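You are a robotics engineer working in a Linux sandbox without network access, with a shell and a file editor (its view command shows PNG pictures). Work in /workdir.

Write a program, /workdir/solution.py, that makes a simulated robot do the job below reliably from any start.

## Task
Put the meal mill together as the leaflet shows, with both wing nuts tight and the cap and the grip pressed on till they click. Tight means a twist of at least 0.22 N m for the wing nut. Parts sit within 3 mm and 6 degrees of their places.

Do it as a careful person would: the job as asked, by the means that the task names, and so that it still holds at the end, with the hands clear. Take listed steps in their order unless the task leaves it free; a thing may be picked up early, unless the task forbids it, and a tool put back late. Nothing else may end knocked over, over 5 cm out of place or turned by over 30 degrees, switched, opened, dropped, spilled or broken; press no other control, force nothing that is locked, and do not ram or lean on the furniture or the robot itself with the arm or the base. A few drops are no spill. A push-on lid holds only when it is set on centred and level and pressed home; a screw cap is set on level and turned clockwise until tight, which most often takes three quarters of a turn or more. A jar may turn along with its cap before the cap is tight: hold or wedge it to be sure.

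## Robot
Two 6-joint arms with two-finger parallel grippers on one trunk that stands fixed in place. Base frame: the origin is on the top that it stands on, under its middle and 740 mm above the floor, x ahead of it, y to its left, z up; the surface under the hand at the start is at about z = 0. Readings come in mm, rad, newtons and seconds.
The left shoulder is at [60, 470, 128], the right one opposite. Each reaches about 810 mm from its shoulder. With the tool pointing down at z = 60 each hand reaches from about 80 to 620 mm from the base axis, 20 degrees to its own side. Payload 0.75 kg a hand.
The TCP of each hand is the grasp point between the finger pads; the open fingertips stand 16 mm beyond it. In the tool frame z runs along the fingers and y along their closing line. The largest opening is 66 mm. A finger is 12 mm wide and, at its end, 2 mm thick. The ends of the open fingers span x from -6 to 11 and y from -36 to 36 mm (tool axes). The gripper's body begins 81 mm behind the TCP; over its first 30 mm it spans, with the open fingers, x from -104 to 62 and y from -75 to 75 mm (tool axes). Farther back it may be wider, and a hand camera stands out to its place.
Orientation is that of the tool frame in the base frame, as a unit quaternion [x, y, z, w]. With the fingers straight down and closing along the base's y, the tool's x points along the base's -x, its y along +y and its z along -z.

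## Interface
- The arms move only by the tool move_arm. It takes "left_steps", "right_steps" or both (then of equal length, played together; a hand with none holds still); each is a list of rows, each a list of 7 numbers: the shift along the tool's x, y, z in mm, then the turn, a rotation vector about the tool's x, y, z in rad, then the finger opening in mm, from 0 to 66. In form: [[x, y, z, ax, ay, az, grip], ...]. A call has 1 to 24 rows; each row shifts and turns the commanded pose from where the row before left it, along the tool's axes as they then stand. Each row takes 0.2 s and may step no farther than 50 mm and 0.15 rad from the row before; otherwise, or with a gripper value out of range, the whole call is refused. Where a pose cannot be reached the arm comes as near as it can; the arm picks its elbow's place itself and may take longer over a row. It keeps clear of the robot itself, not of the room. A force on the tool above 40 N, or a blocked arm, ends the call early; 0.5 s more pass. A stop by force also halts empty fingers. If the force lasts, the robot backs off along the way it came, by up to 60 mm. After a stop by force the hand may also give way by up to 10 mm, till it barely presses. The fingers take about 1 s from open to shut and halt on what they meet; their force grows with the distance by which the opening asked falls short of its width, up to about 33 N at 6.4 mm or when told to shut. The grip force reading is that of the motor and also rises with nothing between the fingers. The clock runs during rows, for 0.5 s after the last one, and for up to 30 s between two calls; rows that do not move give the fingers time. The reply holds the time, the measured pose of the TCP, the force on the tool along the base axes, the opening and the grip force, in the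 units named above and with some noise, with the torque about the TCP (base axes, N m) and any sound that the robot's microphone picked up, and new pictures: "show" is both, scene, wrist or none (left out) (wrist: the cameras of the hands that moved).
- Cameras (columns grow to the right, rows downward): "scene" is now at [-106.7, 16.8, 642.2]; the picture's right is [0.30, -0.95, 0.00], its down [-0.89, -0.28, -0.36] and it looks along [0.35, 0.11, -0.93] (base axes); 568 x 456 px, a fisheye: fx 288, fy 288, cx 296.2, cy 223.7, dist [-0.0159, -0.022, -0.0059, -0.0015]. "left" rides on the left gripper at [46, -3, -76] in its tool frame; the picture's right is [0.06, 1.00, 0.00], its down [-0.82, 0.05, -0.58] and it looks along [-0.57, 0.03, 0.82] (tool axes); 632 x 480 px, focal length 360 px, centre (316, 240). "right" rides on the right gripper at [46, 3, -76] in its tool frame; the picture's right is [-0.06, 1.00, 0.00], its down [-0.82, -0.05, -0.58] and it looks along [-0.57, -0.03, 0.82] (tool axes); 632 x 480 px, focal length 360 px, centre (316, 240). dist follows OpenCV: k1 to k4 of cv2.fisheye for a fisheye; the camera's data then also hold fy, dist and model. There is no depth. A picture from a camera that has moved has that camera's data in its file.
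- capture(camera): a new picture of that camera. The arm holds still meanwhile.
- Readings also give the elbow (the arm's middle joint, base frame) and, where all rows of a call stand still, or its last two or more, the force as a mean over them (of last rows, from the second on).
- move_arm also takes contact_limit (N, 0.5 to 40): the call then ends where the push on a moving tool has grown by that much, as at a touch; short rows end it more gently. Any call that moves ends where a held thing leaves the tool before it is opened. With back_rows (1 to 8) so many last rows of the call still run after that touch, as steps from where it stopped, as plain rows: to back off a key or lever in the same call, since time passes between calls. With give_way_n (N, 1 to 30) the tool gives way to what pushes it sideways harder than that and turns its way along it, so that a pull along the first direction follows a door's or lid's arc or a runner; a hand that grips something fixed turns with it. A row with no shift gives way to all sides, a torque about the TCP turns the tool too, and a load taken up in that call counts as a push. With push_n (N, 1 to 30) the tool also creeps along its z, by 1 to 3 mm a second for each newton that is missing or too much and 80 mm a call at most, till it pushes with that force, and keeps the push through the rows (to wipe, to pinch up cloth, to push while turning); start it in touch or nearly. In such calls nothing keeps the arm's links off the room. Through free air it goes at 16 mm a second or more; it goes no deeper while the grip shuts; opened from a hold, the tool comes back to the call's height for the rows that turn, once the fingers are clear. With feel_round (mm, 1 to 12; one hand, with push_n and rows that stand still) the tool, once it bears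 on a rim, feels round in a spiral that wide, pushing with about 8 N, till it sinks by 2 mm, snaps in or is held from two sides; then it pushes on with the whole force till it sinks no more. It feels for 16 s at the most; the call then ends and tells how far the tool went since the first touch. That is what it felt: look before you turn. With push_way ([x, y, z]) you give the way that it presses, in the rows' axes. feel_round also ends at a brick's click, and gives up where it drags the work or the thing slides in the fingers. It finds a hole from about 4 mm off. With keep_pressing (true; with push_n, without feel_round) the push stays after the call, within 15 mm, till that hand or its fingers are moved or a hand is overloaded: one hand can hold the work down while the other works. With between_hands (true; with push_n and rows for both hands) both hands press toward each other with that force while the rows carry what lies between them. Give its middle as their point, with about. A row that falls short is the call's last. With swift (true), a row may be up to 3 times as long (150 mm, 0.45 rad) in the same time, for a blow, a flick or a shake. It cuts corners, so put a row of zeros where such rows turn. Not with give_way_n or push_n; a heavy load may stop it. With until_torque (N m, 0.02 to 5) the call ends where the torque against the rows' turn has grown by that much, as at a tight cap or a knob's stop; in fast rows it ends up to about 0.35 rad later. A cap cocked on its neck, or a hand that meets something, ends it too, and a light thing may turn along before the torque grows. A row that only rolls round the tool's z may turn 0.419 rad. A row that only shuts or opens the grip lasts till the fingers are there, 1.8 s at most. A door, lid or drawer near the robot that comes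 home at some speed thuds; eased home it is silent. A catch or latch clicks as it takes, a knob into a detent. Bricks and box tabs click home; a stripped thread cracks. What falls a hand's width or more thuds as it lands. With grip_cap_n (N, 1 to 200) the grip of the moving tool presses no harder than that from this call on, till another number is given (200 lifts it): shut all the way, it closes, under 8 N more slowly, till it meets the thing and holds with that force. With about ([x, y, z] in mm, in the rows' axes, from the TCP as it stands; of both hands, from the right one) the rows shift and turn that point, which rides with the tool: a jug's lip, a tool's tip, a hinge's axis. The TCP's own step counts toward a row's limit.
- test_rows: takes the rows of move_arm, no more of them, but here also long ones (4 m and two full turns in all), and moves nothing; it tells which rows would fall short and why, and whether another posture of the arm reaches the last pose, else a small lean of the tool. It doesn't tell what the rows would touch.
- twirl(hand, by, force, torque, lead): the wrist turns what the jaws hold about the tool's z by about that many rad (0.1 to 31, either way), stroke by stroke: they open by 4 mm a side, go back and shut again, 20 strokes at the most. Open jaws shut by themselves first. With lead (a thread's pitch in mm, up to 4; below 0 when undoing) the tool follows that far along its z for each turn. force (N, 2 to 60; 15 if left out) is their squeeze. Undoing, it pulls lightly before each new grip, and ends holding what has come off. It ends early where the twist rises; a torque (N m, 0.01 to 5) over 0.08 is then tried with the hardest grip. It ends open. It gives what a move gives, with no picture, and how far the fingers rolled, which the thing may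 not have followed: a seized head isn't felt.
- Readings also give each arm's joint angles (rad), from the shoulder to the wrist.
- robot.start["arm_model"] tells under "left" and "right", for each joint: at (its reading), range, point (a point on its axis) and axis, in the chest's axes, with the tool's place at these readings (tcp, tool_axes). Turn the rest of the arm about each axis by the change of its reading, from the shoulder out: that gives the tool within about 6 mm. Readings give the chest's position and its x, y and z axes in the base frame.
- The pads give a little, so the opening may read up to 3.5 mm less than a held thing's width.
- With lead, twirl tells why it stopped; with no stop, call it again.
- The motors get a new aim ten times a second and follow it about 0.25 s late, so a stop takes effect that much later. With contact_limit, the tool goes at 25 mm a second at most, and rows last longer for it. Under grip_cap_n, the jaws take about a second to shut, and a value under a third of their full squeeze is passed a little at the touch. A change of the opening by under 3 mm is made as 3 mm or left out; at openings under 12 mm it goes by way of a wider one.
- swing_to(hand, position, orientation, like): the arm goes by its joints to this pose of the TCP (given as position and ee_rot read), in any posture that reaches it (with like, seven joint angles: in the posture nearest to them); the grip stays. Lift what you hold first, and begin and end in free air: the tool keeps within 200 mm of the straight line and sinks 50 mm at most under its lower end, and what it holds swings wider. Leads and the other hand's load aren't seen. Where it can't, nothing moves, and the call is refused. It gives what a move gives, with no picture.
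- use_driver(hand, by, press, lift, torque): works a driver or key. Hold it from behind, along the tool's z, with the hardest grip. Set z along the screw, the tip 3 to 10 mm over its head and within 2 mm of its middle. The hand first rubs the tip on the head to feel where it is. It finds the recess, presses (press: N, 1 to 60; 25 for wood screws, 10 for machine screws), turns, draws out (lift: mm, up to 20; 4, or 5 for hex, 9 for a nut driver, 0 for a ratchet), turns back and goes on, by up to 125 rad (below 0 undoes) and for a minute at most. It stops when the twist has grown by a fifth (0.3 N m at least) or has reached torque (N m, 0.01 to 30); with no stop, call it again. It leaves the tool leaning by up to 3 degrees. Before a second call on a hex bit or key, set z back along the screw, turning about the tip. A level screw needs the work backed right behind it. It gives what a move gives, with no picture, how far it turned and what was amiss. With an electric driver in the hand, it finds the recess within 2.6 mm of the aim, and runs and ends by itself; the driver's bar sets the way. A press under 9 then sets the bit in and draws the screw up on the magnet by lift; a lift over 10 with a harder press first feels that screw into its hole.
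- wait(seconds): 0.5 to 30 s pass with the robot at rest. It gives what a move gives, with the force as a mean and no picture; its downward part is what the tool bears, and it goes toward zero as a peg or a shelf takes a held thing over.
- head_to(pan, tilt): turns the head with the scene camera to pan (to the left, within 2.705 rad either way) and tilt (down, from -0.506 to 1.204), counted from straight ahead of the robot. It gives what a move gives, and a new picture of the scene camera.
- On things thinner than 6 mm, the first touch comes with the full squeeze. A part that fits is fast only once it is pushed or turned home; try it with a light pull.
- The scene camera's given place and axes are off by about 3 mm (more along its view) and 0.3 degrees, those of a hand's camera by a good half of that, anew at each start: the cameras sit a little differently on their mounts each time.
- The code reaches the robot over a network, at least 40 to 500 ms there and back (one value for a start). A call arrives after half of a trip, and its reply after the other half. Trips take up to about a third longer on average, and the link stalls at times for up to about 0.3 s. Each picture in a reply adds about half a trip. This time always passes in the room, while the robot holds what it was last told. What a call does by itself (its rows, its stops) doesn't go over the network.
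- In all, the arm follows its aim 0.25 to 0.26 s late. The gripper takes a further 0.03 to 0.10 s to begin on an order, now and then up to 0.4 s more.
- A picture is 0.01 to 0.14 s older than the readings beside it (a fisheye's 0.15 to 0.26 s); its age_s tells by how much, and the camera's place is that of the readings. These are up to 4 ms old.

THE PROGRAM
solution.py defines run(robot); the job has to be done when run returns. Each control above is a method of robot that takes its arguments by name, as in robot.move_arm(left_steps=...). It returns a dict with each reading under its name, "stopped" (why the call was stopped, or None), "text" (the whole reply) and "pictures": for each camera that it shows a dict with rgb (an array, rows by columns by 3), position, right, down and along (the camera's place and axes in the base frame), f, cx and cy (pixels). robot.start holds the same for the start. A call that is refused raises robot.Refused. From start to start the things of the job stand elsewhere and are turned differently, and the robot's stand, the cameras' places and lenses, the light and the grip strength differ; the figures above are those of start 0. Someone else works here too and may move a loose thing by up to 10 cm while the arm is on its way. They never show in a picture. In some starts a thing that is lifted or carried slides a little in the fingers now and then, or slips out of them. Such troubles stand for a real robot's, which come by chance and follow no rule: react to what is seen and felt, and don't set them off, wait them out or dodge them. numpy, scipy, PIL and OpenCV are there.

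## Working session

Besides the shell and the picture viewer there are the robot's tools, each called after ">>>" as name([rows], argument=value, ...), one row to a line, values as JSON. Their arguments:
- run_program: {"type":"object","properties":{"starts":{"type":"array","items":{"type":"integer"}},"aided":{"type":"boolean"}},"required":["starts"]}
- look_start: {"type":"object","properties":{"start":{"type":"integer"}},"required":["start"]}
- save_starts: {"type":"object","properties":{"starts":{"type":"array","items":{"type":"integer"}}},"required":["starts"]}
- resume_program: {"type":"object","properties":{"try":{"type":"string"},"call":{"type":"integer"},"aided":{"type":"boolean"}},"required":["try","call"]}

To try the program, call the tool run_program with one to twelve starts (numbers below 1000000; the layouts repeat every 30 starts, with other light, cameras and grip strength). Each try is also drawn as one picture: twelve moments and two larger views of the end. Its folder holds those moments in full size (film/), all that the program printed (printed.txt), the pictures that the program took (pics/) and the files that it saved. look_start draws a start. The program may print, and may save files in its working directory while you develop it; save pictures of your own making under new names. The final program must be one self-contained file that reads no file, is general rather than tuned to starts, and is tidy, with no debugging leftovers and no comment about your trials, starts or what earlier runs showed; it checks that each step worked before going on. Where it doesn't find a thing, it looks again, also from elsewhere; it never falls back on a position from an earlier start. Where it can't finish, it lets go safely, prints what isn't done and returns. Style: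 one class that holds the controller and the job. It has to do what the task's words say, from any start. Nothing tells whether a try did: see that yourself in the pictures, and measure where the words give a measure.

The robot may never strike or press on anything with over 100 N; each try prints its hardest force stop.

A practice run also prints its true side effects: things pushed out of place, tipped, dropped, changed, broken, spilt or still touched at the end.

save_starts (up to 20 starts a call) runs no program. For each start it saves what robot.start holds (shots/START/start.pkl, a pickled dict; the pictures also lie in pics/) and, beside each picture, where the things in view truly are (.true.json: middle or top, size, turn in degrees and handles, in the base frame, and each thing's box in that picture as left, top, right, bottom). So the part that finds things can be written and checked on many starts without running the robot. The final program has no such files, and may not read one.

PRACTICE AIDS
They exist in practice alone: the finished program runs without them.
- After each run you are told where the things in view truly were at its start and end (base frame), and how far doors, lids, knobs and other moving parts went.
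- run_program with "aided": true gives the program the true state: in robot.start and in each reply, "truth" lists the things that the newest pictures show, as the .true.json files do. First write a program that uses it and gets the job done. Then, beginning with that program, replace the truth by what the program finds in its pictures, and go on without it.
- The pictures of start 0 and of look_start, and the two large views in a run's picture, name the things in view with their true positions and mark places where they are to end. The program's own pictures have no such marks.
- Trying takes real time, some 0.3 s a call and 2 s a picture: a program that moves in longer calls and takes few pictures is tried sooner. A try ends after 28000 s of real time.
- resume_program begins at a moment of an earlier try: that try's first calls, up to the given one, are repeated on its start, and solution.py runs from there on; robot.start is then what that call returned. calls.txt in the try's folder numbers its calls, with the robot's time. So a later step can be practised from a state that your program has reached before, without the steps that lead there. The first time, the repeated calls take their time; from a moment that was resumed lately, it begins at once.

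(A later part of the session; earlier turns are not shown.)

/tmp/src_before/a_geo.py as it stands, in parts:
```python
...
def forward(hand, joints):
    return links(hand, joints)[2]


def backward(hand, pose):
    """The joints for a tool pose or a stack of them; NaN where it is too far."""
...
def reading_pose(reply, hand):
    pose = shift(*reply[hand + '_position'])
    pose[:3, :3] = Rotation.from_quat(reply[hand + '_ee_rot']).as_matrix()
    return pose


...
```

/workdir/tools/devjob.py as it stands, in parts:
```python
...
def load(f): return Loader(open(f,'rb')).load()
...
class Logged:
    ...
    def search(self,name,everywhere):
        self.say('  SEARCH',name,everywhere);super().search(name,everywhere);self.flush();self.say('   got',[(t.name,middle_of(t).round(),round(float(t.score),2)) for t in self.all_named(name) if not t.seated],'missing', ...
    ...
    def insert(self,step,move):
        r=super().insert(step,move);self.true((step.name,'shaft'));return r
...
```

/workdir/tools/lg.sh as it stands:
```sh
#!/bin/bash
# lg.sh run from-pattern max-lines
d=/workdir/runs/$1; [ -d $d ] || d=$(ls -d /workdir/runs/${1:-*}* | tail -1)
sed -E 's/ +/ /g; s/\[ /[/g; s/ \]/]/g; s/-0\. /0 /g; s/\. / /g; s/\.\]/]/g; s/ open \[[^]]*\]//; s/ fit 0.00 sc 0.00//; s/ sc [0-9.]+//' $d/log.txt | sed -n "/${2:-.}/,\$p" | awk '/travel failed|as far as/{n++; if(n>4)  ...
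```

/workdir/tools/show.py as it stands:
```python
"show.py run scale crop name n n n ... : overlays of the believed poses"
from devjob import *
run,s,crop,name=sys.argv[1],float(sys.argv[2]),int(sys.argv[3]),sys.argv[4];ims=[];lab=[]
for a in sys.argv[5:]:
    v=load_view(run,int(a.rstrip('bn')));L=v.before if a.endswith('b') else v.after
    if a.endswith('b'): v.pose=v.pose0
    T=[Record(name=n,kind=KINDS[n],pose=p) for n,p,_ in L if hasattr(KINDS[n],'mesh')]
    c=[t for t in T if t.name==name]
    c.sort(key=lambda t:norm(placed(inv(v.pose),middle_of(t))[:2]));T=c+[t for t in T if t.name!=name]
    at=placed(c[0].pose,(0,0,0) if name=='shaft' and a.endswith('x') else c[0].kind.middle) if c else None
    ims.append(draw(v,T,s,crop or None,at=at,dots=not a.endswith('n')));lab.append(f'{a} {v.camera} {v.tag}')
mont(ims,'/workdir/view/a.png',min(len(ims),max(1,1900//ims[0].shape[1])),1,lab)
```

```bash
cd /workdir; W=220 tools/lg.sh 029_start7 "STAGE 13" 150 | grep -v -E "settled|pre-grasp| grasp|hold moved|stroke twist|TRUE wing"
```

```text
STAGE 13 crank
 1252 inspect crank d=[-0.3 -0.3 -0] r=[0 0 -0.4] fit 0.71 [1252]
 plan crank left pitch -24 final False moves 2 drop 0 to [117 79 0] 0.8s
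 1262 in hand d=[-0.8 -0.7 -1.1] r=[-2.8 -0.5 -0.4] fit 0.67 [1262]
 1268 set down d=[-0.2 -2.1 0.3] r=[-0.2 -0.2 -0] fit 0.70 [1266]
 1274 inspect crank NO crank d=[0 0 0] r=[0 0 -0] fit 0.70 [1272, 1274]
 SEARCH crank False
 got [('crank', array([144., 29., 22]), 0.38)] missing []
 1285 inspect crank d=[0.3 -0.2 -0.3] r=[0 0 0.9] fit 0.57 [1283, 1285]
 plan crank right pitch -12 final True moves 1 drop 0 to [0 0 0] 0.2s
 1297 in hand d=[-0.4 0.7 -1.6] r=[-0.3 0.4 -0.5] fit 0.68 [1297]
 [1304 move_arm] None left hand out of reach, approached as far as the arm can: row 23 (row 23: the arm is stretched; short by 3.0 mm and 0.017 rad)
 travel failed left [1.5 0.65 0.52 -0.64 1.86 1.25]
 views [(-99, 66), (-70, 8), (-13, 22)] shaft lean [0 -0.2] yaw 85 trim [-0.4 -1.1 0.1]
 1306 sighted d=[-1 -0.9 -0.8] r=[-0.2 0.1 1.2] fit 0.62 [1301, 1303, 1306]
 1312 gate 28/0 short 0.7 d=[0.3 -0.8 -8.3] r=[-0.1 0.2 -0] fit 0.66 
 1317 gate 15/0 short -0.5 d=[0.8 -1 -9.5] r=[-0.1 0.1 -0.2] fit 0.66 
 1318 seat d=[0.8 -1.2 -1.5] r=[0.2 0 -0.1] fit 0.66 
 views [(-98, 67), (-57, 8)] shaft lean [-0.1 0.2] yaw 86 trim [-0.8 -2 0.8]
 1323 let go d=[0.9 -2.1 -3] r=[1.2 -0.5 -0.7] fit 0.49 [1321, 1323]
 1330 seat d=[0.4 -0.7 -3.2] r=[0 -0.2 -0.1] fit 0.49 
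 views [(-98, 66), (-58, 8)] shaft lean [-0.1 0.1] yaw 87 trim [0 -1.9 -0.2]
 1335 let go d=[0.8 -1.9 -1.8] r=[0.1 -0.5 -0.6] fit 0.52 [1333, 1335]
 TRUE mill shaft [341 -30 150] y176 t1 ; crank [337 -87 238] y-94 t7
CHECKPOINT 14 call 1335 real 2880 (robot 2583) clock 3445
STAGE 14 cap
 1339 inspect cap d=[2.1 -1.8 -0] r=[0 0 -1.7] fit 0.46 [1339]
 plan cap right pitch -40 final True moves 1 drop 0 to [0 0 0] 0.5s
 1349 in hand d=[0.7 0 -0.4] r=[0.2 -2 -0.1] fit 0.81 [1349]
 views [(137, 87), (-74, 8), (-27, 7)] shaft lean [0 -0.3] yaw 87 trim [-1.5 0.2 -0]
 1359 sighted d=[1.2 0 0.4] r=[-2.3 -1 0.1] fit 0.60 [1355, 1357, 1359]
 1365 gate 14/0 short 0.1 d=[0.9 -0.3 -8.9] r=[0.2 0 0] fit 0.77 
 1366 seat d=[1 -0.5 4.3] r=[0.5 -0.1 -0] fit 0.77 
 views [(125, 84), (-28, 8)] shaft lean [-0.2 0.1] yaw 87 trim [-0.5 -1 0.6]
 1371 let go d=[0.6 -2.4 3.1] r=[0.5 0.1 -0] fit 0.79 [1369, 1371]
 TRUE mill shaft [340 -30 150] y176 t0 ; shaft cap [340 -32 248] y-4 t0
 views [(54, 37)] shaft lean [0 -0.1] yaw 85 trim [1.5 0 -0.7]
 1379 over lean 18 miss 0.7 d=[-0.1 0.7 1.3] r=[-0.1 0 0] [1375]
 1380 push [-1 0 -0] d=[-0.1 -0.5 -0.1] r=[0.6 -0.5 -0.1] 
 1381 push [0 -1 1] d=[-0.3 -1 -0.3] r=[0.9 -0.7 -0.1] 
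 1382 push [-1 -3 3] d=[-0.2 -0.7 -0.2] r=[1.1 -0.7 -0.1] 
 1383 push [-1 -2 4] d=[-0.2 -1 -0.3] r=[1.4 -0.9 -0.1] 
 1384 push [-1 -3 4] d=[-0.2 -1.2 -0.4] r=[1.7 -1.2 -0.1] 
 1385 push [-2 -4 6] d=[-0.3 -1.3 -0.5] r=[2 -1.3 -0.2] 
 1386 push [-2 -4 6] d=[-0.4 -1.6 -0.5] r=[2.3 -1.5 -0.1] 
 1387 push [-2 -5 7] d=[-0.8 -1.6 -0.6] r=[2.6 -1.7 -0.1] 
 1388 push [-2 -6 9] d=[-0.9 -1.9 -1] r=[2.8 -1.7 -0.1] 
 1389 push [-4 -7 9] d=[-0.5 -2.1 -1.3] r=[3 -1.9 -0.1] 
 1390 push [-3 -6 9] d=[-0.6 -2.2 -1.4] r=[3.2 -2 -0.2] 
 1391 push [-3 -7 12] d=[-0.6 -2.3 -1.4] r=[3.6 -2.2 -0.2] 
 1392 push [-4 -6 13] d=[-0.9 -2.4 -1.9] r=[3.8 -2.5 -0.1] 
 1393 push [-3 -6 15] d=[-0.9 -2.5 -1.9] r=[4 -2.6 -0.2] 
 1394 push [-3 -5 16] d=[-0.9 -2.6 -2] r=[4.5 -2.8 -0.2] 
 1395 push [-3 -5 18] d=[-0.9 -2.7 -2] r=[4.7 -3 -0.2] 
 1396 push [-3 -5 19] d=[-0.8 -2.8 -2] r=[4.9 -3 -0.2] 
 1397 push [-2 -4 19] d=[-0.7 -2.8 -2] r=[5.1 -3.2 -0.2] 
 1398 push [-3 -5 21] d=[-0.7 -2.7 -1.9] r=[5.3 -3.2 -0.2] 
 1399 push [-3 -4 22] d=[-0.7 -2.9 -1.9] r=[5.5 -3.3 -0.2] 
 1400 push [-2 -4 23] d=[-0.7 -3 -2] r=[5.5 -3.3 -0.2] 
 1401 push [-1 -3 23] d=[-0.6 -3 -2] r=[5.7 -3.5 -0.1] 
 1402 push [-2 -3 24] d=[-0.5 -3 -1.7] r=[5.8 -3.6 -0.1] 
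 1403 push [-1 -2 25] d=[-0.2 -2.7 -1.7] r=[5.9 -3.7 -0.3] 
 1404 push [-2 -2 27] d=[0 -2.6 -1.7] r=[6.1 -3.9 -0.3] 
 1405 push [-3 -5 24] d=[0.4 -2.5 -1.9] r=[6.1 -3.9 -0.3] 
 1406 push [-2 -2 27] d=[0.9 -2.1 -1.9] r=[6.3 -4 -0.3] 
 1407 push [-2 -2 28] d=[0.9 -2.4 -2.1] r=[6.5 -4.1 -0.3] 
 1408 push [-1 -2 28] d=[0.9 -2.3 -2.2] r=[6.7 -4.1 -0.3] 
 1409 push [-2 -4 30] d=[1 -2.1 -2.2] r=[6.7 -4.2 -0.3] 
 1410 push [-2 -2 30] d=[1.2 -1.9 -2.2] r=[6.9 -4.3 -0.4] 
 1411 push [-2 -1 32] d=[1.2 -1.6 -1.9] r=[7.3 -4.5 -0.3] 
 [1412 move_arm] stopped in row 1 (right hand): the force on the tool passed its limit at 40 N (the readings are from after the stop); the commanded pose is now the measured one 
 1412 push [-4 -8 -6] d=[1.7 -0.8 -1] r=[7.7 -4.7 -0.3] 
 views [(53, 37), (-74, 8)] shaft lean [0.4 0.2] yaw 84 trim [1.2 0.9 0.2]
 1418 confirm d=[1.4 1 0.9] r=[-0.1 -0.6 1.1] fit 0.64 [1416, 1418]
 TRUE crank [337 -86 239] y-96 t6 ; shaft cap [342 -31 247] y-2 t1
 views [(54, 36)] shaft lean [0.3 -0.3] yaw 84 trim [2.3 0.1 -1.1]
 1427 over lean 18 miss 0.9 d=[-0.7 -0.7 0.5] r=[0.1 -0.2 0.1] [1421]
 1428 push [-1 -1 0] d=[0 0 -0.1] r=[0.2 -0.1 0.1] 
 1429 push [-1 -2 2] d=[0 -0.2 -0.1] r=[0.6 -0.3 -0] 
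 1430 push [-1 -3 2] d=[0 -0.3 -0.1] r=[0.8 -0.4 -0] 
 1431 push [-2 -4 3] d=[0 -0.4 -0.2] r=[1.2 -0.7 0] 
 1432 push [-1 -4 4] d=[-0.1 -0.6 -0.3] r=[1.4 -0.8 0] 
 1433 push [-2 -4 4] d=[-0.1 -0.6 -0.2] r=[1.7 -0.9 -0.1] 
 1434 push [-2 -5 5] d=[-0.1 -0.7 -0.2] r=[2 -1 -0] 
 1435 push [-3 -6 7] d=[-0.1 -0.9 -0.2] r=[2.2 -1.2 -0] 
 1436 push [-4 -4 9] d=[-0.3 -1.2 -0.3] r=[2.8 -1.6 -0] 
 1437 push [-2 -6 9] d=[-0.3 -1.2 -0.3] r=[2.9 -1.8 -0.1] 
 1438 push [-3 -6 11] d=[-0.5 -1.4 -0.3] r=[3.3 -1.8 -0.1] 
 1439 push [-3 -4 12] d=[-0.6 -1.6 -0.3] r=[3.6 -2 -0.1] 
 1440 push [-3 -5 13] d=[-0.7 -1.7 -0.4] r=[3.8 -2.2 0.1] 
 1441 push [-3 -5 16] d=[-0.7 -1.8 -0.4] r=[4.1 -2.4 0.1] 
 1442 push [-2 -6 18] d=[-0.7 -1.8 -0.4] r=[4.4 -2.6 -0] 
 1443 push [-2 -4 20] d=[-0.5 -1.8 -0.4] r=[4.8 -2.8 0] 
 1444 push [-2 -6 20] d=[-0.5 -2 -0.3] r=[4.9 -2.9 0] 
 1445 push [-2 -5 20] d=[-0.4 -2 -0.3] r=[4.9 -3 -0] 
 1446 push [-2 -5 21] d=[-0.3 -2 -0.4] r=[5.1 -3.1 -0.1] 
 1447 push [-2 -3 22] d=[-0.3 -2.1 -0.4] r=[5.2 -3.1 0.1] 
 1448 push [-1 -3 24] d=[-0.4 -2.2 -0.2] r=[5.5 -3.4 0.1] 
 1449 push [-3 -6 23] d=[-0.3 -2.2 -0.2] r=[5.5 -3.4 0.1] 
 1450 push [-1 -5 25] d=[-0.2 -2.1 -0.2] r=[5.6 -3.5 0] 
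 1451 push [-2 -4 26] d=[-0.2 -2.3 -0.2] r=[5.9 -3.6 0.2] 
 1452 push [-2 -3 27] d=[-0.2 -2.3 -0.2] r=[5.9 -3.7 0.2] 
 1453 push [-2 -3 28] d=[0.1 -2.2 -0.4] r=[6.3 -3.8 0.1] 
 1454 push [-2 -4 28] d=[0.2 -2 -0.4] r=[6.3 -3.8 0.1] 
 1455 push [-2 -5 29] d=[0.3 -1.7 -0.4] r=[6.5 -3.9 0.1] 
 1456 push [0 -3 29] d=[0.3 -1.7 -0.4] r=[6.8 -4 0.2] 
 1457 push [-4 -6 27] d=[0.3 -1.7 -0.4] r=[6.8 -4 0.2] 
 [1458 move_arm] stopped in row 1 (right hand): the force on the tool passed its limit at 40 N (the readings are from after the stop); the commanded pose is now the measured one 
 1458 push [-3 -7 -6] d=[0.4 -0.9 0.1] r=[7.1 -4.2 0.2] 
 views [(54, 37), (-74, 8)] shaft lean [0.2 0.2] yaw 85 trim [2.2 0 -1.2]
 1464 confirm d=[0.2 1.5 0.3] r=[-0.3 -0.5 0.9] fit 0.71 [1462, 1464]
 TRUE crank [337 -85 239] y-95 t5 ; shaft cap [342 -29 247] y-1 t1
 views [(55, 37)] shaft lean [0 -0.1] yaw 88 trim [1.8 0.3 -0.9]
 1470 over lean 18 miss 0.3 d=[0 -0.3 -0.1] r=[0 -0.1 0.3] [1467]
 1471 push [-1 0 0] d=[-0.1 -0.7 -0.1] r=[0.4 -0.2 0.1] 
 1472 push [-2 0 2] d=[-0.3 -1.1 -0.2] r=[0.6 -0.4 0.1] 
 1473 push [-2 -3 3] d=[-0.3 -1.2 -0.2] r=[0.9 -0.6 -0] 
 1474 push [-3 -4 4] d=[-0.3 -1.1 -0.3] r=[1.1 -0.7 -0] 
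 1475 push [-4 -4 5] d=[-0.4 -1.2 -0.2] r=[1.4 -0.8 -0.1] 
 1476 push [-3 -4 5] d=[-0.4 -1.3 -0.3] r=[1.6 -0.9 -0.1] 
 1477 push [-3 -5 6] d=[-0.5 -1.8 -0.2] r=[2 -1.1 -0.1] 
 1478 push [-3 -3 9] d=[-0.6 -2.1 -0.2] r=[2.3 -1.3 -0.1] 
 1479 push [-4 -4 8] d=[-0.7 -2.3 -0.3] r=[2.7 -1.5 -0.1] 
 1480 push [-4 -4 9] d=[-0.8 -2.1 -0.5] r=[3 -1.7 -0.1] 
 1481 push [-5 -6 11] d=[-0.7 -2.2 -0.5] r=[3.3 -1.8 -0.1] 
 1482 push [-6 -6 12] d=[-0.7 -2.2 -0.5] r=[3.4 -1.9 -0.1] 
 1483 push [-4 -5 14] d=[-0.9 -2.6 -0.5] r=[4.1 -2.3 -0.2] 
 1484 push [-4 -5 15] d=[-0.9 -2.5 -0.5] r=[4.1 -2.3 -0.2] 
 1485 push [-4 -5 17] d=[-0.9 -2.7 -0.5] r=[4.5 -2.6 -0.2] 
 1486 push [-4 -6 19] d=[-0.8 -2.8 -0.5] r=[4.9 -2.7 -0.2] 
 1487 push [-4 -6 19] d=[-0.7 -2.8 -0.6] r=[5 -2.8 -0.2] 
 1488 push [-4 -4 21] d=[-0.8 -2.8 -0.5] r=[5.3 -3 -0.2] 
 1489 push [-4 -5 22] d=[-0.8 -2.8 -0.5] r=[5.4 -3.1 -0.2] 
 1490 push [-4 -5 22] d=[-0.8 -2.8 -0.5] r=[5.5 -3.1 -0.2] 
 1491 push [-3 -4 24] d=[-0.8 -2.8 -0.5] r=[5.7 -3.2 -0.3] 
 1492 push [-3 -3 24] d=[-0.9 -3.1 -0.5] r=[5.9 -3.4 -0.4] 
 1493 push [-3 -2 24] d=[-0.9 -3.3 -0.6] r=[6 -3.4 -0.4] 
 1494 push [-3 -2 26] d=[-0.9 -3.2 -0.6] r=[6.2 -3.5 -0.4] 
```

View /workdir/runs/029_start7/film.png

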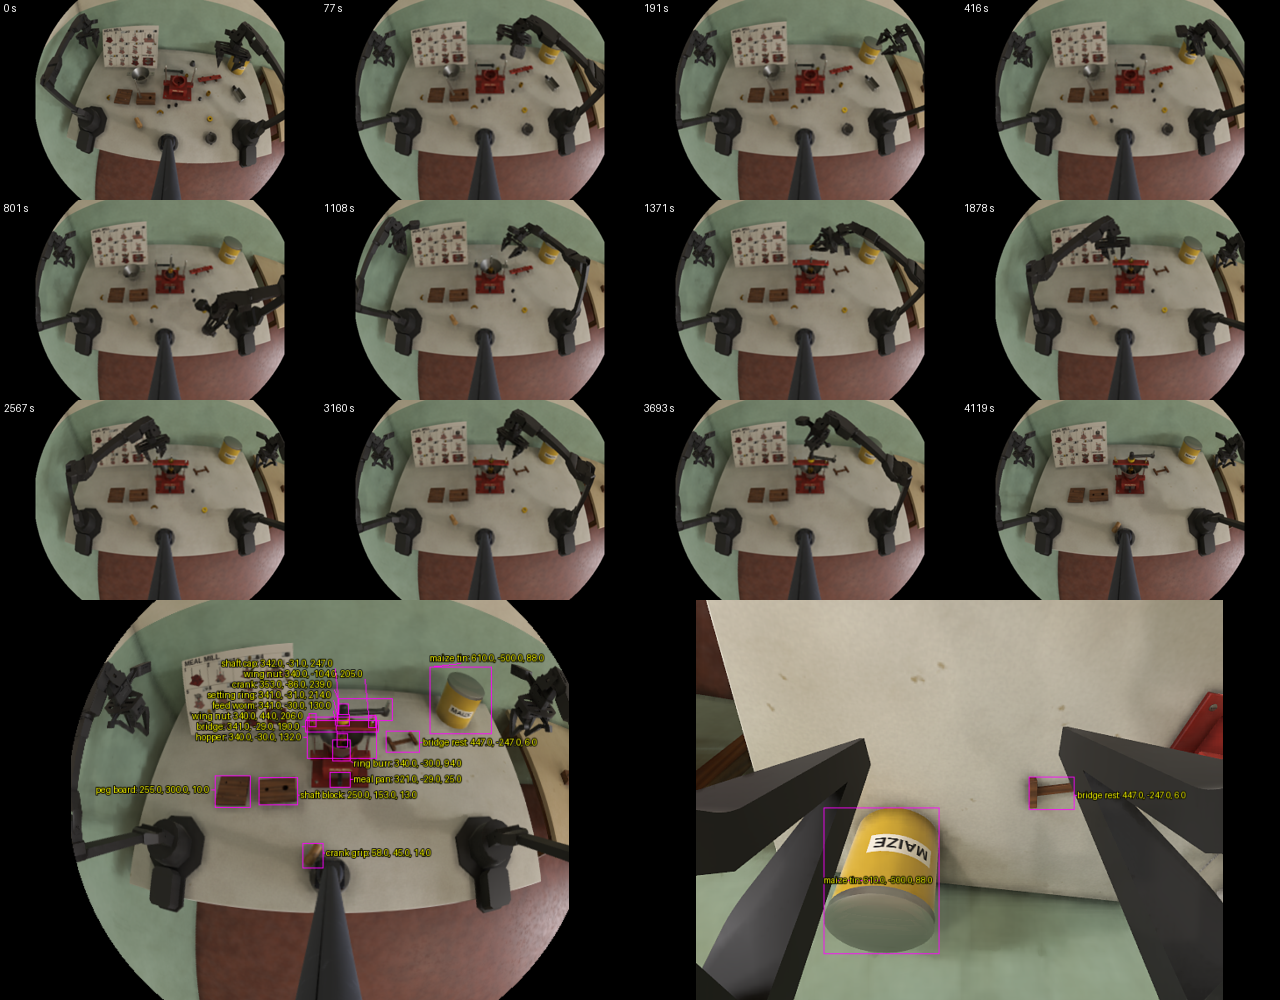

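```bash
cd /workdir; python - <<'E'
import sys;sys.path.insert(0,'tools')
from devjob import *
import re,collections
for d in sorted(glob.glob('runs/02[5-9]*')):
    try: L=pickle.load(open(d+'/calls.pkl','rb'))
    except Exception as e: continue
    H=[(c['n'],re.findall(r'heard[^\n]*',c['reply']['text'])) for c in L if 'heard' in c['reply']['text']]
    print(d,[(n,h[0][6:60]) for n,h in H][:14])
L=pickle.load(open('runs/029_start7/calls.pkl','rb'))
for c in L:
    if c['n'] in(1412,): print(c['reply']['text']);print(c['reply'].keys())
E
cat runs/029_start7/printed.txt | tail; python tools/show.py 029_start7 3 600 cap 1418n 1464n 1371n 1335n 1418 1335
```

```text
runs/025_start1 []
runs/025_start15 []
runs/025_start3 []
runs/025_start7 []
runs/026_start0 []
runs/027_start0 []
runs/028_start0 [(317, ' thud')]
runs/028_start1 [(412, ' thud')]
runs/028_start2 []
runs/029_start0 []
runs/029_start1 []
runs/029_start13 [(1188, ' thud')]
runs/029_start2 []
runs/029_start4 []
runs/029_start7 [(1412, ' snap'), (1543, ' thud')]
clock: 3595.5
left_position: [243.7, 450.7, 324.9]
left_ee_rot: [0.15, 0.989, -0.012, -0.001]
left_wrist_force: [1.5, -0.8, -0.5]
left_moment: [0.02, -0.02, 0.08]
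left_opening: 66.1
left_finger_force: 0.0
left_joint angles: [0.08, -0.511, 0.0, 1.723, 0.024, 1.936, -0.213]
left_elbow: [-34.9, 477.9, 419.0]
right_position: [345.0, -34.6, 270.0]
right_ee_rot: [-0.49, 0.845, 0.095, 0.191]
right_wrist_force: [1.8, 2.5, 1.7]
right_moment: [-0.02, 0.05, 0.04]
right_opening: 0.3
right_finger_force: 0.8
right_joint angles: [0.993, 0.284, 0.0, 1.112, -0.003, 1.314, -0.059]
right_elbow: [137.0, -351.1, 399.0]
right joints allow a turn about the tool's z of: [2.967, -2.967]
chest position: [-0.1, 0.2, 128.0]
chest axes: [[1.0, 0.0, 0.0], [0.0, 1.0, 0.0], [0.0, 0.0, 1.0]]
head pan, tilt: [0.0, 1.1]
heard: snap
stops so far: 1, the hardest at 40 N
stopped in row 1 (right hand): the force on the tool passed its limit at 40 N (the readings are from after the stop); the commanded pose is now the measured one
dict_keys(['stopped', 'text', 'clock', 'left_position', 'left_ee_rot', 'left_wrist_force', 'left_moment', 'left_opening', 'left_finger_force', 'left_joint angles', 'left_elbow', 'right_position', 'right_ee_rot', 'right_wrist_force', 'right_moment', 'right_opening', 'right_finger_force', 'right_joint angles', 'right_elbow', "right joints allow a turn about the tool's z of", 'chest position', 'chest axes', 'head pan, tilt', 'heard', 'stops so far', 'stopped in row 1 (right hand)'])
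```

View /workdir/view/a.png

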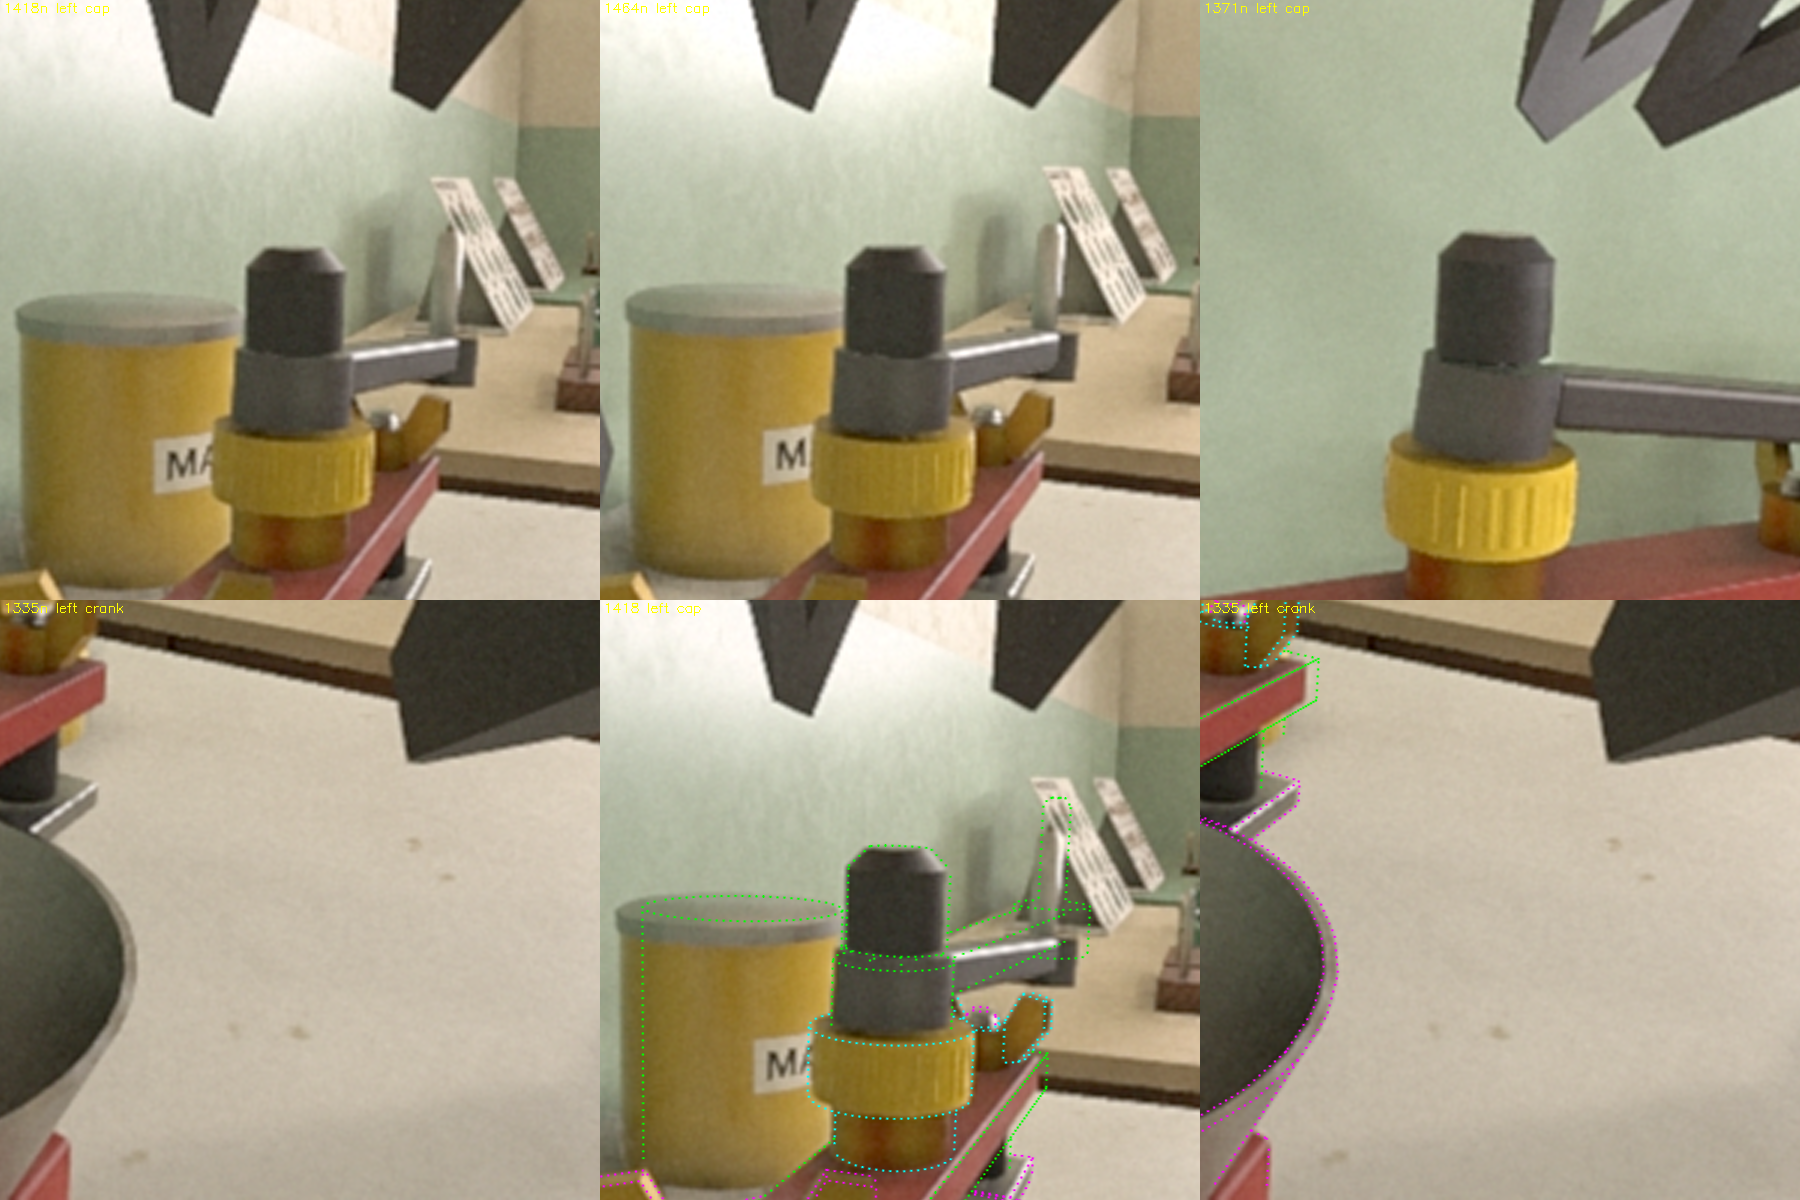

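```bash
cd /workdir; cat > tools/kfit.py <<'E'
from devjob import *
import re
def jac(hand,q):
    T=forward(hand,q);J=[]
    for e in np.eye(6)*1e-5:
        U=forward(hand,q+e);J.append(np.r_[(U-T)[:3,3]/1e-5/1000,Rotation.from_matrix(U[:3,:3]@T[:3,:3].T).as_rotvec()/1e-5])
    return np.array(J)
L=pickle.load(open('runs/029_start7/calls.pkl','rb'))
for a,b in((1380,1411),(1428,1457),(1471,1494)):
    D=[];TT=[]
    for c in L:
        if a<=c['n']<=b:
            r=c['reply'];q=backward('right',reading_pose(r,'right'));qa=backward('right',c['aim']['right']);D.append(qa-q);TT.append(jac('right',q)@np.r_[r['right_wrist_force'],r['right_moment']])
    D=np.array(D);TT=np.array(TT);print('dq range',D[0].round(3),D[-1].round(3),'tau',TT[0],TT[-1]);print('K',[np.polyfit(D[:,i],TT[:,i],1).round(2) for i in range(6)])
D=[];TT=[];lo=[];bad=[]
for d in sorted(glob.glob('runs/0[23][089]*')):
    try: L=pickle.load(open(d+'/calls.pkl','rb'))
    except Exception: continue
    off=False
    for c in L:
        if c['name']!='move_arm': continue
        h='left' if 'left_steps' in c['args'] else 'right';r=c['reply'];qa=backward(h,c['aim'][h]);q=backward(h,reading_pose(r,h))
        m=re.search(r'as far as[^\n]*',r['text'])
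        if m: off=True;bad.append((d[-10:],c['n'],qa.round(2),m.group()[22:130]));continue
        if r['stopped'] or off or np.isnan(qa).any(): continue
        lo.append(qa);D.append(qa-q);TT.append(jac(h,q)@np.r_[r[h+'_wrist_force'],r[h+'_moment']])
lo=np.array(lo);print(len(lo),'min',lo.min(0),'max',lo.max(0));print(np.sort(lo[:,2])[:20])
for b in bad[:24]: print(*b)
D=np.array(D);TT=np.array(TT);print([np.percentile(abs(D[:,i]),99).round(3) for i in range(6)])
E
python tools/kfit.py; python - <<'E'
import pickle
s=pickle.load(open('/workdir/shots/0/start.pkl','rb'))
m=s['arm_model']['right'];print(m.keys() if isinstance(m,dict) else type(m));print([j['range'] for j in m['joints']] if 'joints' in m else m)
E
```

```text
dq range [-0.01  0.    0.01  0.01  0.    0.01] [-0.01  0.07  0.06  0.    0.02  0.01] tau [ 0.75 -2.14 -3.57  0.3  -2.39 -0.04] [  0.96 -19.03 -15.9    0.36  -4.77   0.02]
K [array([-80.87,  -0.37]), array([-253.44,   -1.34]), array([-217.53,   -1.84]), array([10.01,  0.06]), array([-153.2 ,   -1.56]), array([-12.68,   0.05])]
dq range [-0.01 -0.01  0.01  0.   -0.01 -0.  ] [-0.01  0.07  0.06 -0.    0.01 -0.  ] tau [ 0.55 -3.04 -4.02  0.21 -2.35  0.09] [  0.38 -17.48 -13.59   0.22  -3.49   0.06]
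K [array([63.62,  0.62]), array([-228.63,   -3.03]), array([-255.68,   -0.23]), array([-19.28,   0.18]), array([-101.55,   -2.38]), array([3.41, 0.11])]
dq range [-0.01 -0.01  0.01  0.   -0.01  0.01] [-0.    0.05  0.05 -0.    0.01  0.  ] tau [ 0.16 -1.91 -3.57 -0.01 -2.52 -0.05] [  0.67 -15.34 -12.91   0.26  -3.9   -0.05]
K [array([-2.76,  0.32]), array([-220.17,   -3.7 ]), array([-227.2 ,    0.39]), array([-10.08,   0.1 ]), array([-78.52,  -2.54]), array([ 0.55, -0.05])]
5523 min [-0.49 -1.1   0.47 -2.37  0.29 -2.91] max [2.38 1.08 2.75 2.21 2.09 2.9 ]
[0.47 0.47 0.47 0.49 0.49 0.49 0.49 0.49 0.5  0.5  0.5  0.5  0.5  0.5  0.5  0.5  0.51 0.51 0.51 0.51]
029_start0 1262 [ 0.4  -0.36  2.77  0.48  0.77  1.32]  row 4 (row 4: the arm would meet the robot's body; short by 3.0 mm and 0.0 rad)
029_start0 1280 [ 0.64 -0.33  2.69  0.12  0.76  1.74]  row 2 (row 2: the arm would meet the robot's body; short by 3.0 mm and 0.0 rad)
029_start0 1428 [ 0.67 -0.32  2.72  0.12  0.76 -1.43]  row 1 (row 1: the arm would meet the robot's body; short by 4.0 mm and 0.017 rad)
029_start0 1429 [ 0.67 -0.27  2.73  0.13  0.69 -1.44]  row 1 (row 1: the arm would meet the robot's body; short by 22.0 mm and 0.017 rad)
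029_start0 1430 [ 0.67 -0.27  2.73  0.13  0.69 -1.44]  row 1 (row 1: the arm would meet the robot's body; short by 25.0 mm and 0.017 rad)
029_start0 1431 [ 0.67 -0.27  2.73  0.13  0.69 -1.44]  row 1 (row 1: the arm would meet the robot's body; short by 26.0 mm and 0.017 rad)
029_start0 1453 [ 0.38 -0.45  2.69  0.36  0.94 -1.79]  row 1 (row 1: the arm would meet the robot's body; short by 4.0 mm and 0.0 rad)
029_start0 1455 [ 0.42 -0.38  2.72  0.4   0.83 -1.81]  row 1 (row 1: the arm would meet the robot's body; short by 8.0 mm and 0.0 rad)
029_start0 1456 [ 0.44 -0.33  2.74  0.43  0.76 -1.83]  row 1 (row 1: the arm would meet the robot's body; short by 5.0 mm and 0.0 rad)
029_start0 1457 [ 0.44 -0.33  2.74  0.43  0.76 -1.83]  row 1 (row 1: the arm would meet the robot's body; short by 8.0 mm and 0.0 rad)
029_start0 1458 [ 0.44 -0.33  2.74  0.43  0.76 -1.83]  row 1 (row 1: the arm would meet the robot's body; short by 9.0 mm and 0.0 rad)
029_start2 369 [ 1.18  0.2   1.66 -0.76  0.78 -1.91]  row 1 (row 1: the arm can't take that pose from this posture; short by 0.0 mm and 0.052 rad)
029_start7 1304 [ 1.48  0.68  0.5  -0.6   1.9   1.2 ]  row 23 (row 23: the arm is stretched; short by 3.0 mm and 0.017 rad)
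[np.float64(0.421), np.float64(0.405), np.float64(0.388), np.float64(0.358), np.float64(0.246), np.float64(2.458)]
dict_keys(['at', 'range', 'point', 'axis', 'slides', 'tcp', 'tool_axes'])
{'at': [1.04615, 0.22515, 0.0, 1.00688, 0.00122, 1.93156, 1.03777], 'range': [[-3.05433, 3.05433], [-1.81514, 1.22173], [0.0, 0.0], [0.03491, 3.10669], [-3.05433, 3.05433], [-1.8326, 2.19911], [-3.05433, 3.05433]], 'point': [[60.0, -470.0, -48.0], [60.0, -470.0, 0.0], [60.0, -470.0, 0.0], [122.6, -361.8, 279.2], [217.1, -198.5, 345.6], [264.4, -116.9, 378.9], [263.1, -118.8, 274.1]], 'axis': [[0.0, 0.0, 1.0], [-0.8655, 0.501, 0.0], [0.0, 0.0, 0.0], [-0.8655, 0.501, 0.0], [0.4725, 0.8163, 0.3323], [-0.8657, 0.5006, 0.0012], [-0.0121, -0.0185, -0.9998]], 'slides': [False, False, False, False, False, False, False], 'tcp': [262.1, -120.6, 179.2], 'tool_axes': [[-0.9999, -0.0078, 0.0114], [-0.008, 0.9998, -0.0184], [-0.0113, -0.0185, -0.9998]]}
```

```bash
cd /workdir; grep -n -B6 -A6 "plan spacer NONE" runs/029_start13/log.txt | cut -c1-200 | head -50; cat >> tools/kfit.py <<'E'
ok=abs(D).max(1)<0.08
for i in range(6):
    x,y=D[ok,i],TT[ok,i];r=least_squares(lambda p:p[0]*x+p[1]-y,[-100,0],loss='cauchy',f_scale=0.2*y.std());print(i,r.x.round(2),'dq',np.percentile(x,[1,50,99]).round(4).tolist(),'tau',np.percentile(y,[1,50,99]))
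LG=np.array([c['lag'][h] for d in glob.glob('runs/030*') for c in pickle.load(open(d+'/calls.pkl','rb')) for h in SIDE]);print((1000*np.percentile(LG,[0,1,50,99,100],axis=0)).round())
LG=np.array([c['lag'][h] for d in glob.glob('runs/029_start7') for c in pickle.load(open(d+'/calls.pkl','rb')) for h in SIDE]);print((1000*np.percentile(LG,[0,1,50,99,100],axis=0)).round())
E
python tools/kfit.py | tail -16
```

```text
164-      views [(3, 64), (102, 42)] shaft lean [-0. -0.] yaw 1 trim [0.4 0.5 1.1]
165-   448 let go                 d=[ 0.8 -0.2 -1.5] r=[-0.  -0.1  0.1] fit 0.86 sc 0.42 open [11.5, 65.7] [446, 448]
166-      TRUE mill shaft [340  70 150] y3 t0 ; hopper [341  70 132] y90 t0
167-CHECKPOINT 6 call 448 real 958 (robot 764) clock 1002
168-STAGE 6 spacer
169-   453 inspect spacer         d=[ 2.1  2.  -0. ] r=[0. 0. 0.] fit 0.69 sc 0.64 open [66.0, 65.7] [453]
170:  plan spacer NONE 29.3s
171-   685 inspect spacer         d=[-0.1  0.4  0. ] r=[ 0. -0.  3.] fit 0.72 sc 0.66 open [66.0, 65.7] [685]
172:  plan spacer NONE 30.0s
173-   903 inspect spacer         d=[ 0.2  0.1 -0. ] r=[-0.   0.   2.2] fit 0.76 sc 0.68 open [66.0, 65.7] [903]
174-  plan spacer left pitch -12 final True moves 1 drop 0 to [ 0.  0. -0.] 1.8s
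175-   912 pre-grasp              d=[-0.  -1.  -0.2] r=[0.  0.1 0. ] fit 0.62 sc 0.61 open [49.9, 65.7] [912]
176-   914 grasp                  d=[-0.5  0.1  0.3] r=[-0.1  0.2 -0.1] fit 0.00 sc 0.00 open [49.9, 65.7] 
177-   917 in hand                d=[-0.4  0.3 -1.7] r=[-0.5 -0.3  0.2] fit 0.71 sc 0.61 open [15.8, 65.7] [917]
178-      views [(35, 68), (43, 8), (13, 8)] shaft lean [-0.  0.] yaw 1 trim [-0.6 -1.8  0.6]
0 [-11.37   0.06] dq [-0.0158, 0.0003, 0.0295] tau [-1.64  0.07  1.91]
1 [-14.37  -0.35] dq [-0.0432, -0.0092, 0.0215] tau [-4.95 -0.11  2.41]
2 [-86.02  -0.74] dq [-0.0449, -0.0037, 0.0304] tau [-4.28 -0.79  3.5 ]
3 [4.52 0.  ] dq [-0.0259, -0.0013, 0.0212] tau [-0.78  0.    0.94]
4 [-0.69 -0.12] dq [-0.0206, -0.0013, 0.0189] tau [-2.92 -0.12  2.82]
5 [-4.46  0.01] dq [-0.0458, 0.001, 0.0295] tau [-0.14 -0.01  0.13]
[[-10. -31. -29.  -6. -16. -12.]
 [ -9. -26. -22.  -5. -10.  -9.]
 [ -1.  -6.  -8.   0.  -1.  -0.]
 [  6.   4.   5.   5.   9.   7.]
 [ 12.   7.  18.   9.  12.  11.]]
[[-34. -60. -60. -23. -48. -60.]
 [-16. -34. -60. -22. -19. -60.]
 [ -0.  -8.  -7.  -1.  -3.  -3.]
 [ 20.  60.  24.  13.  51.  22.]
 [ 25.  60.  60.  51.  58.  27.]]
```

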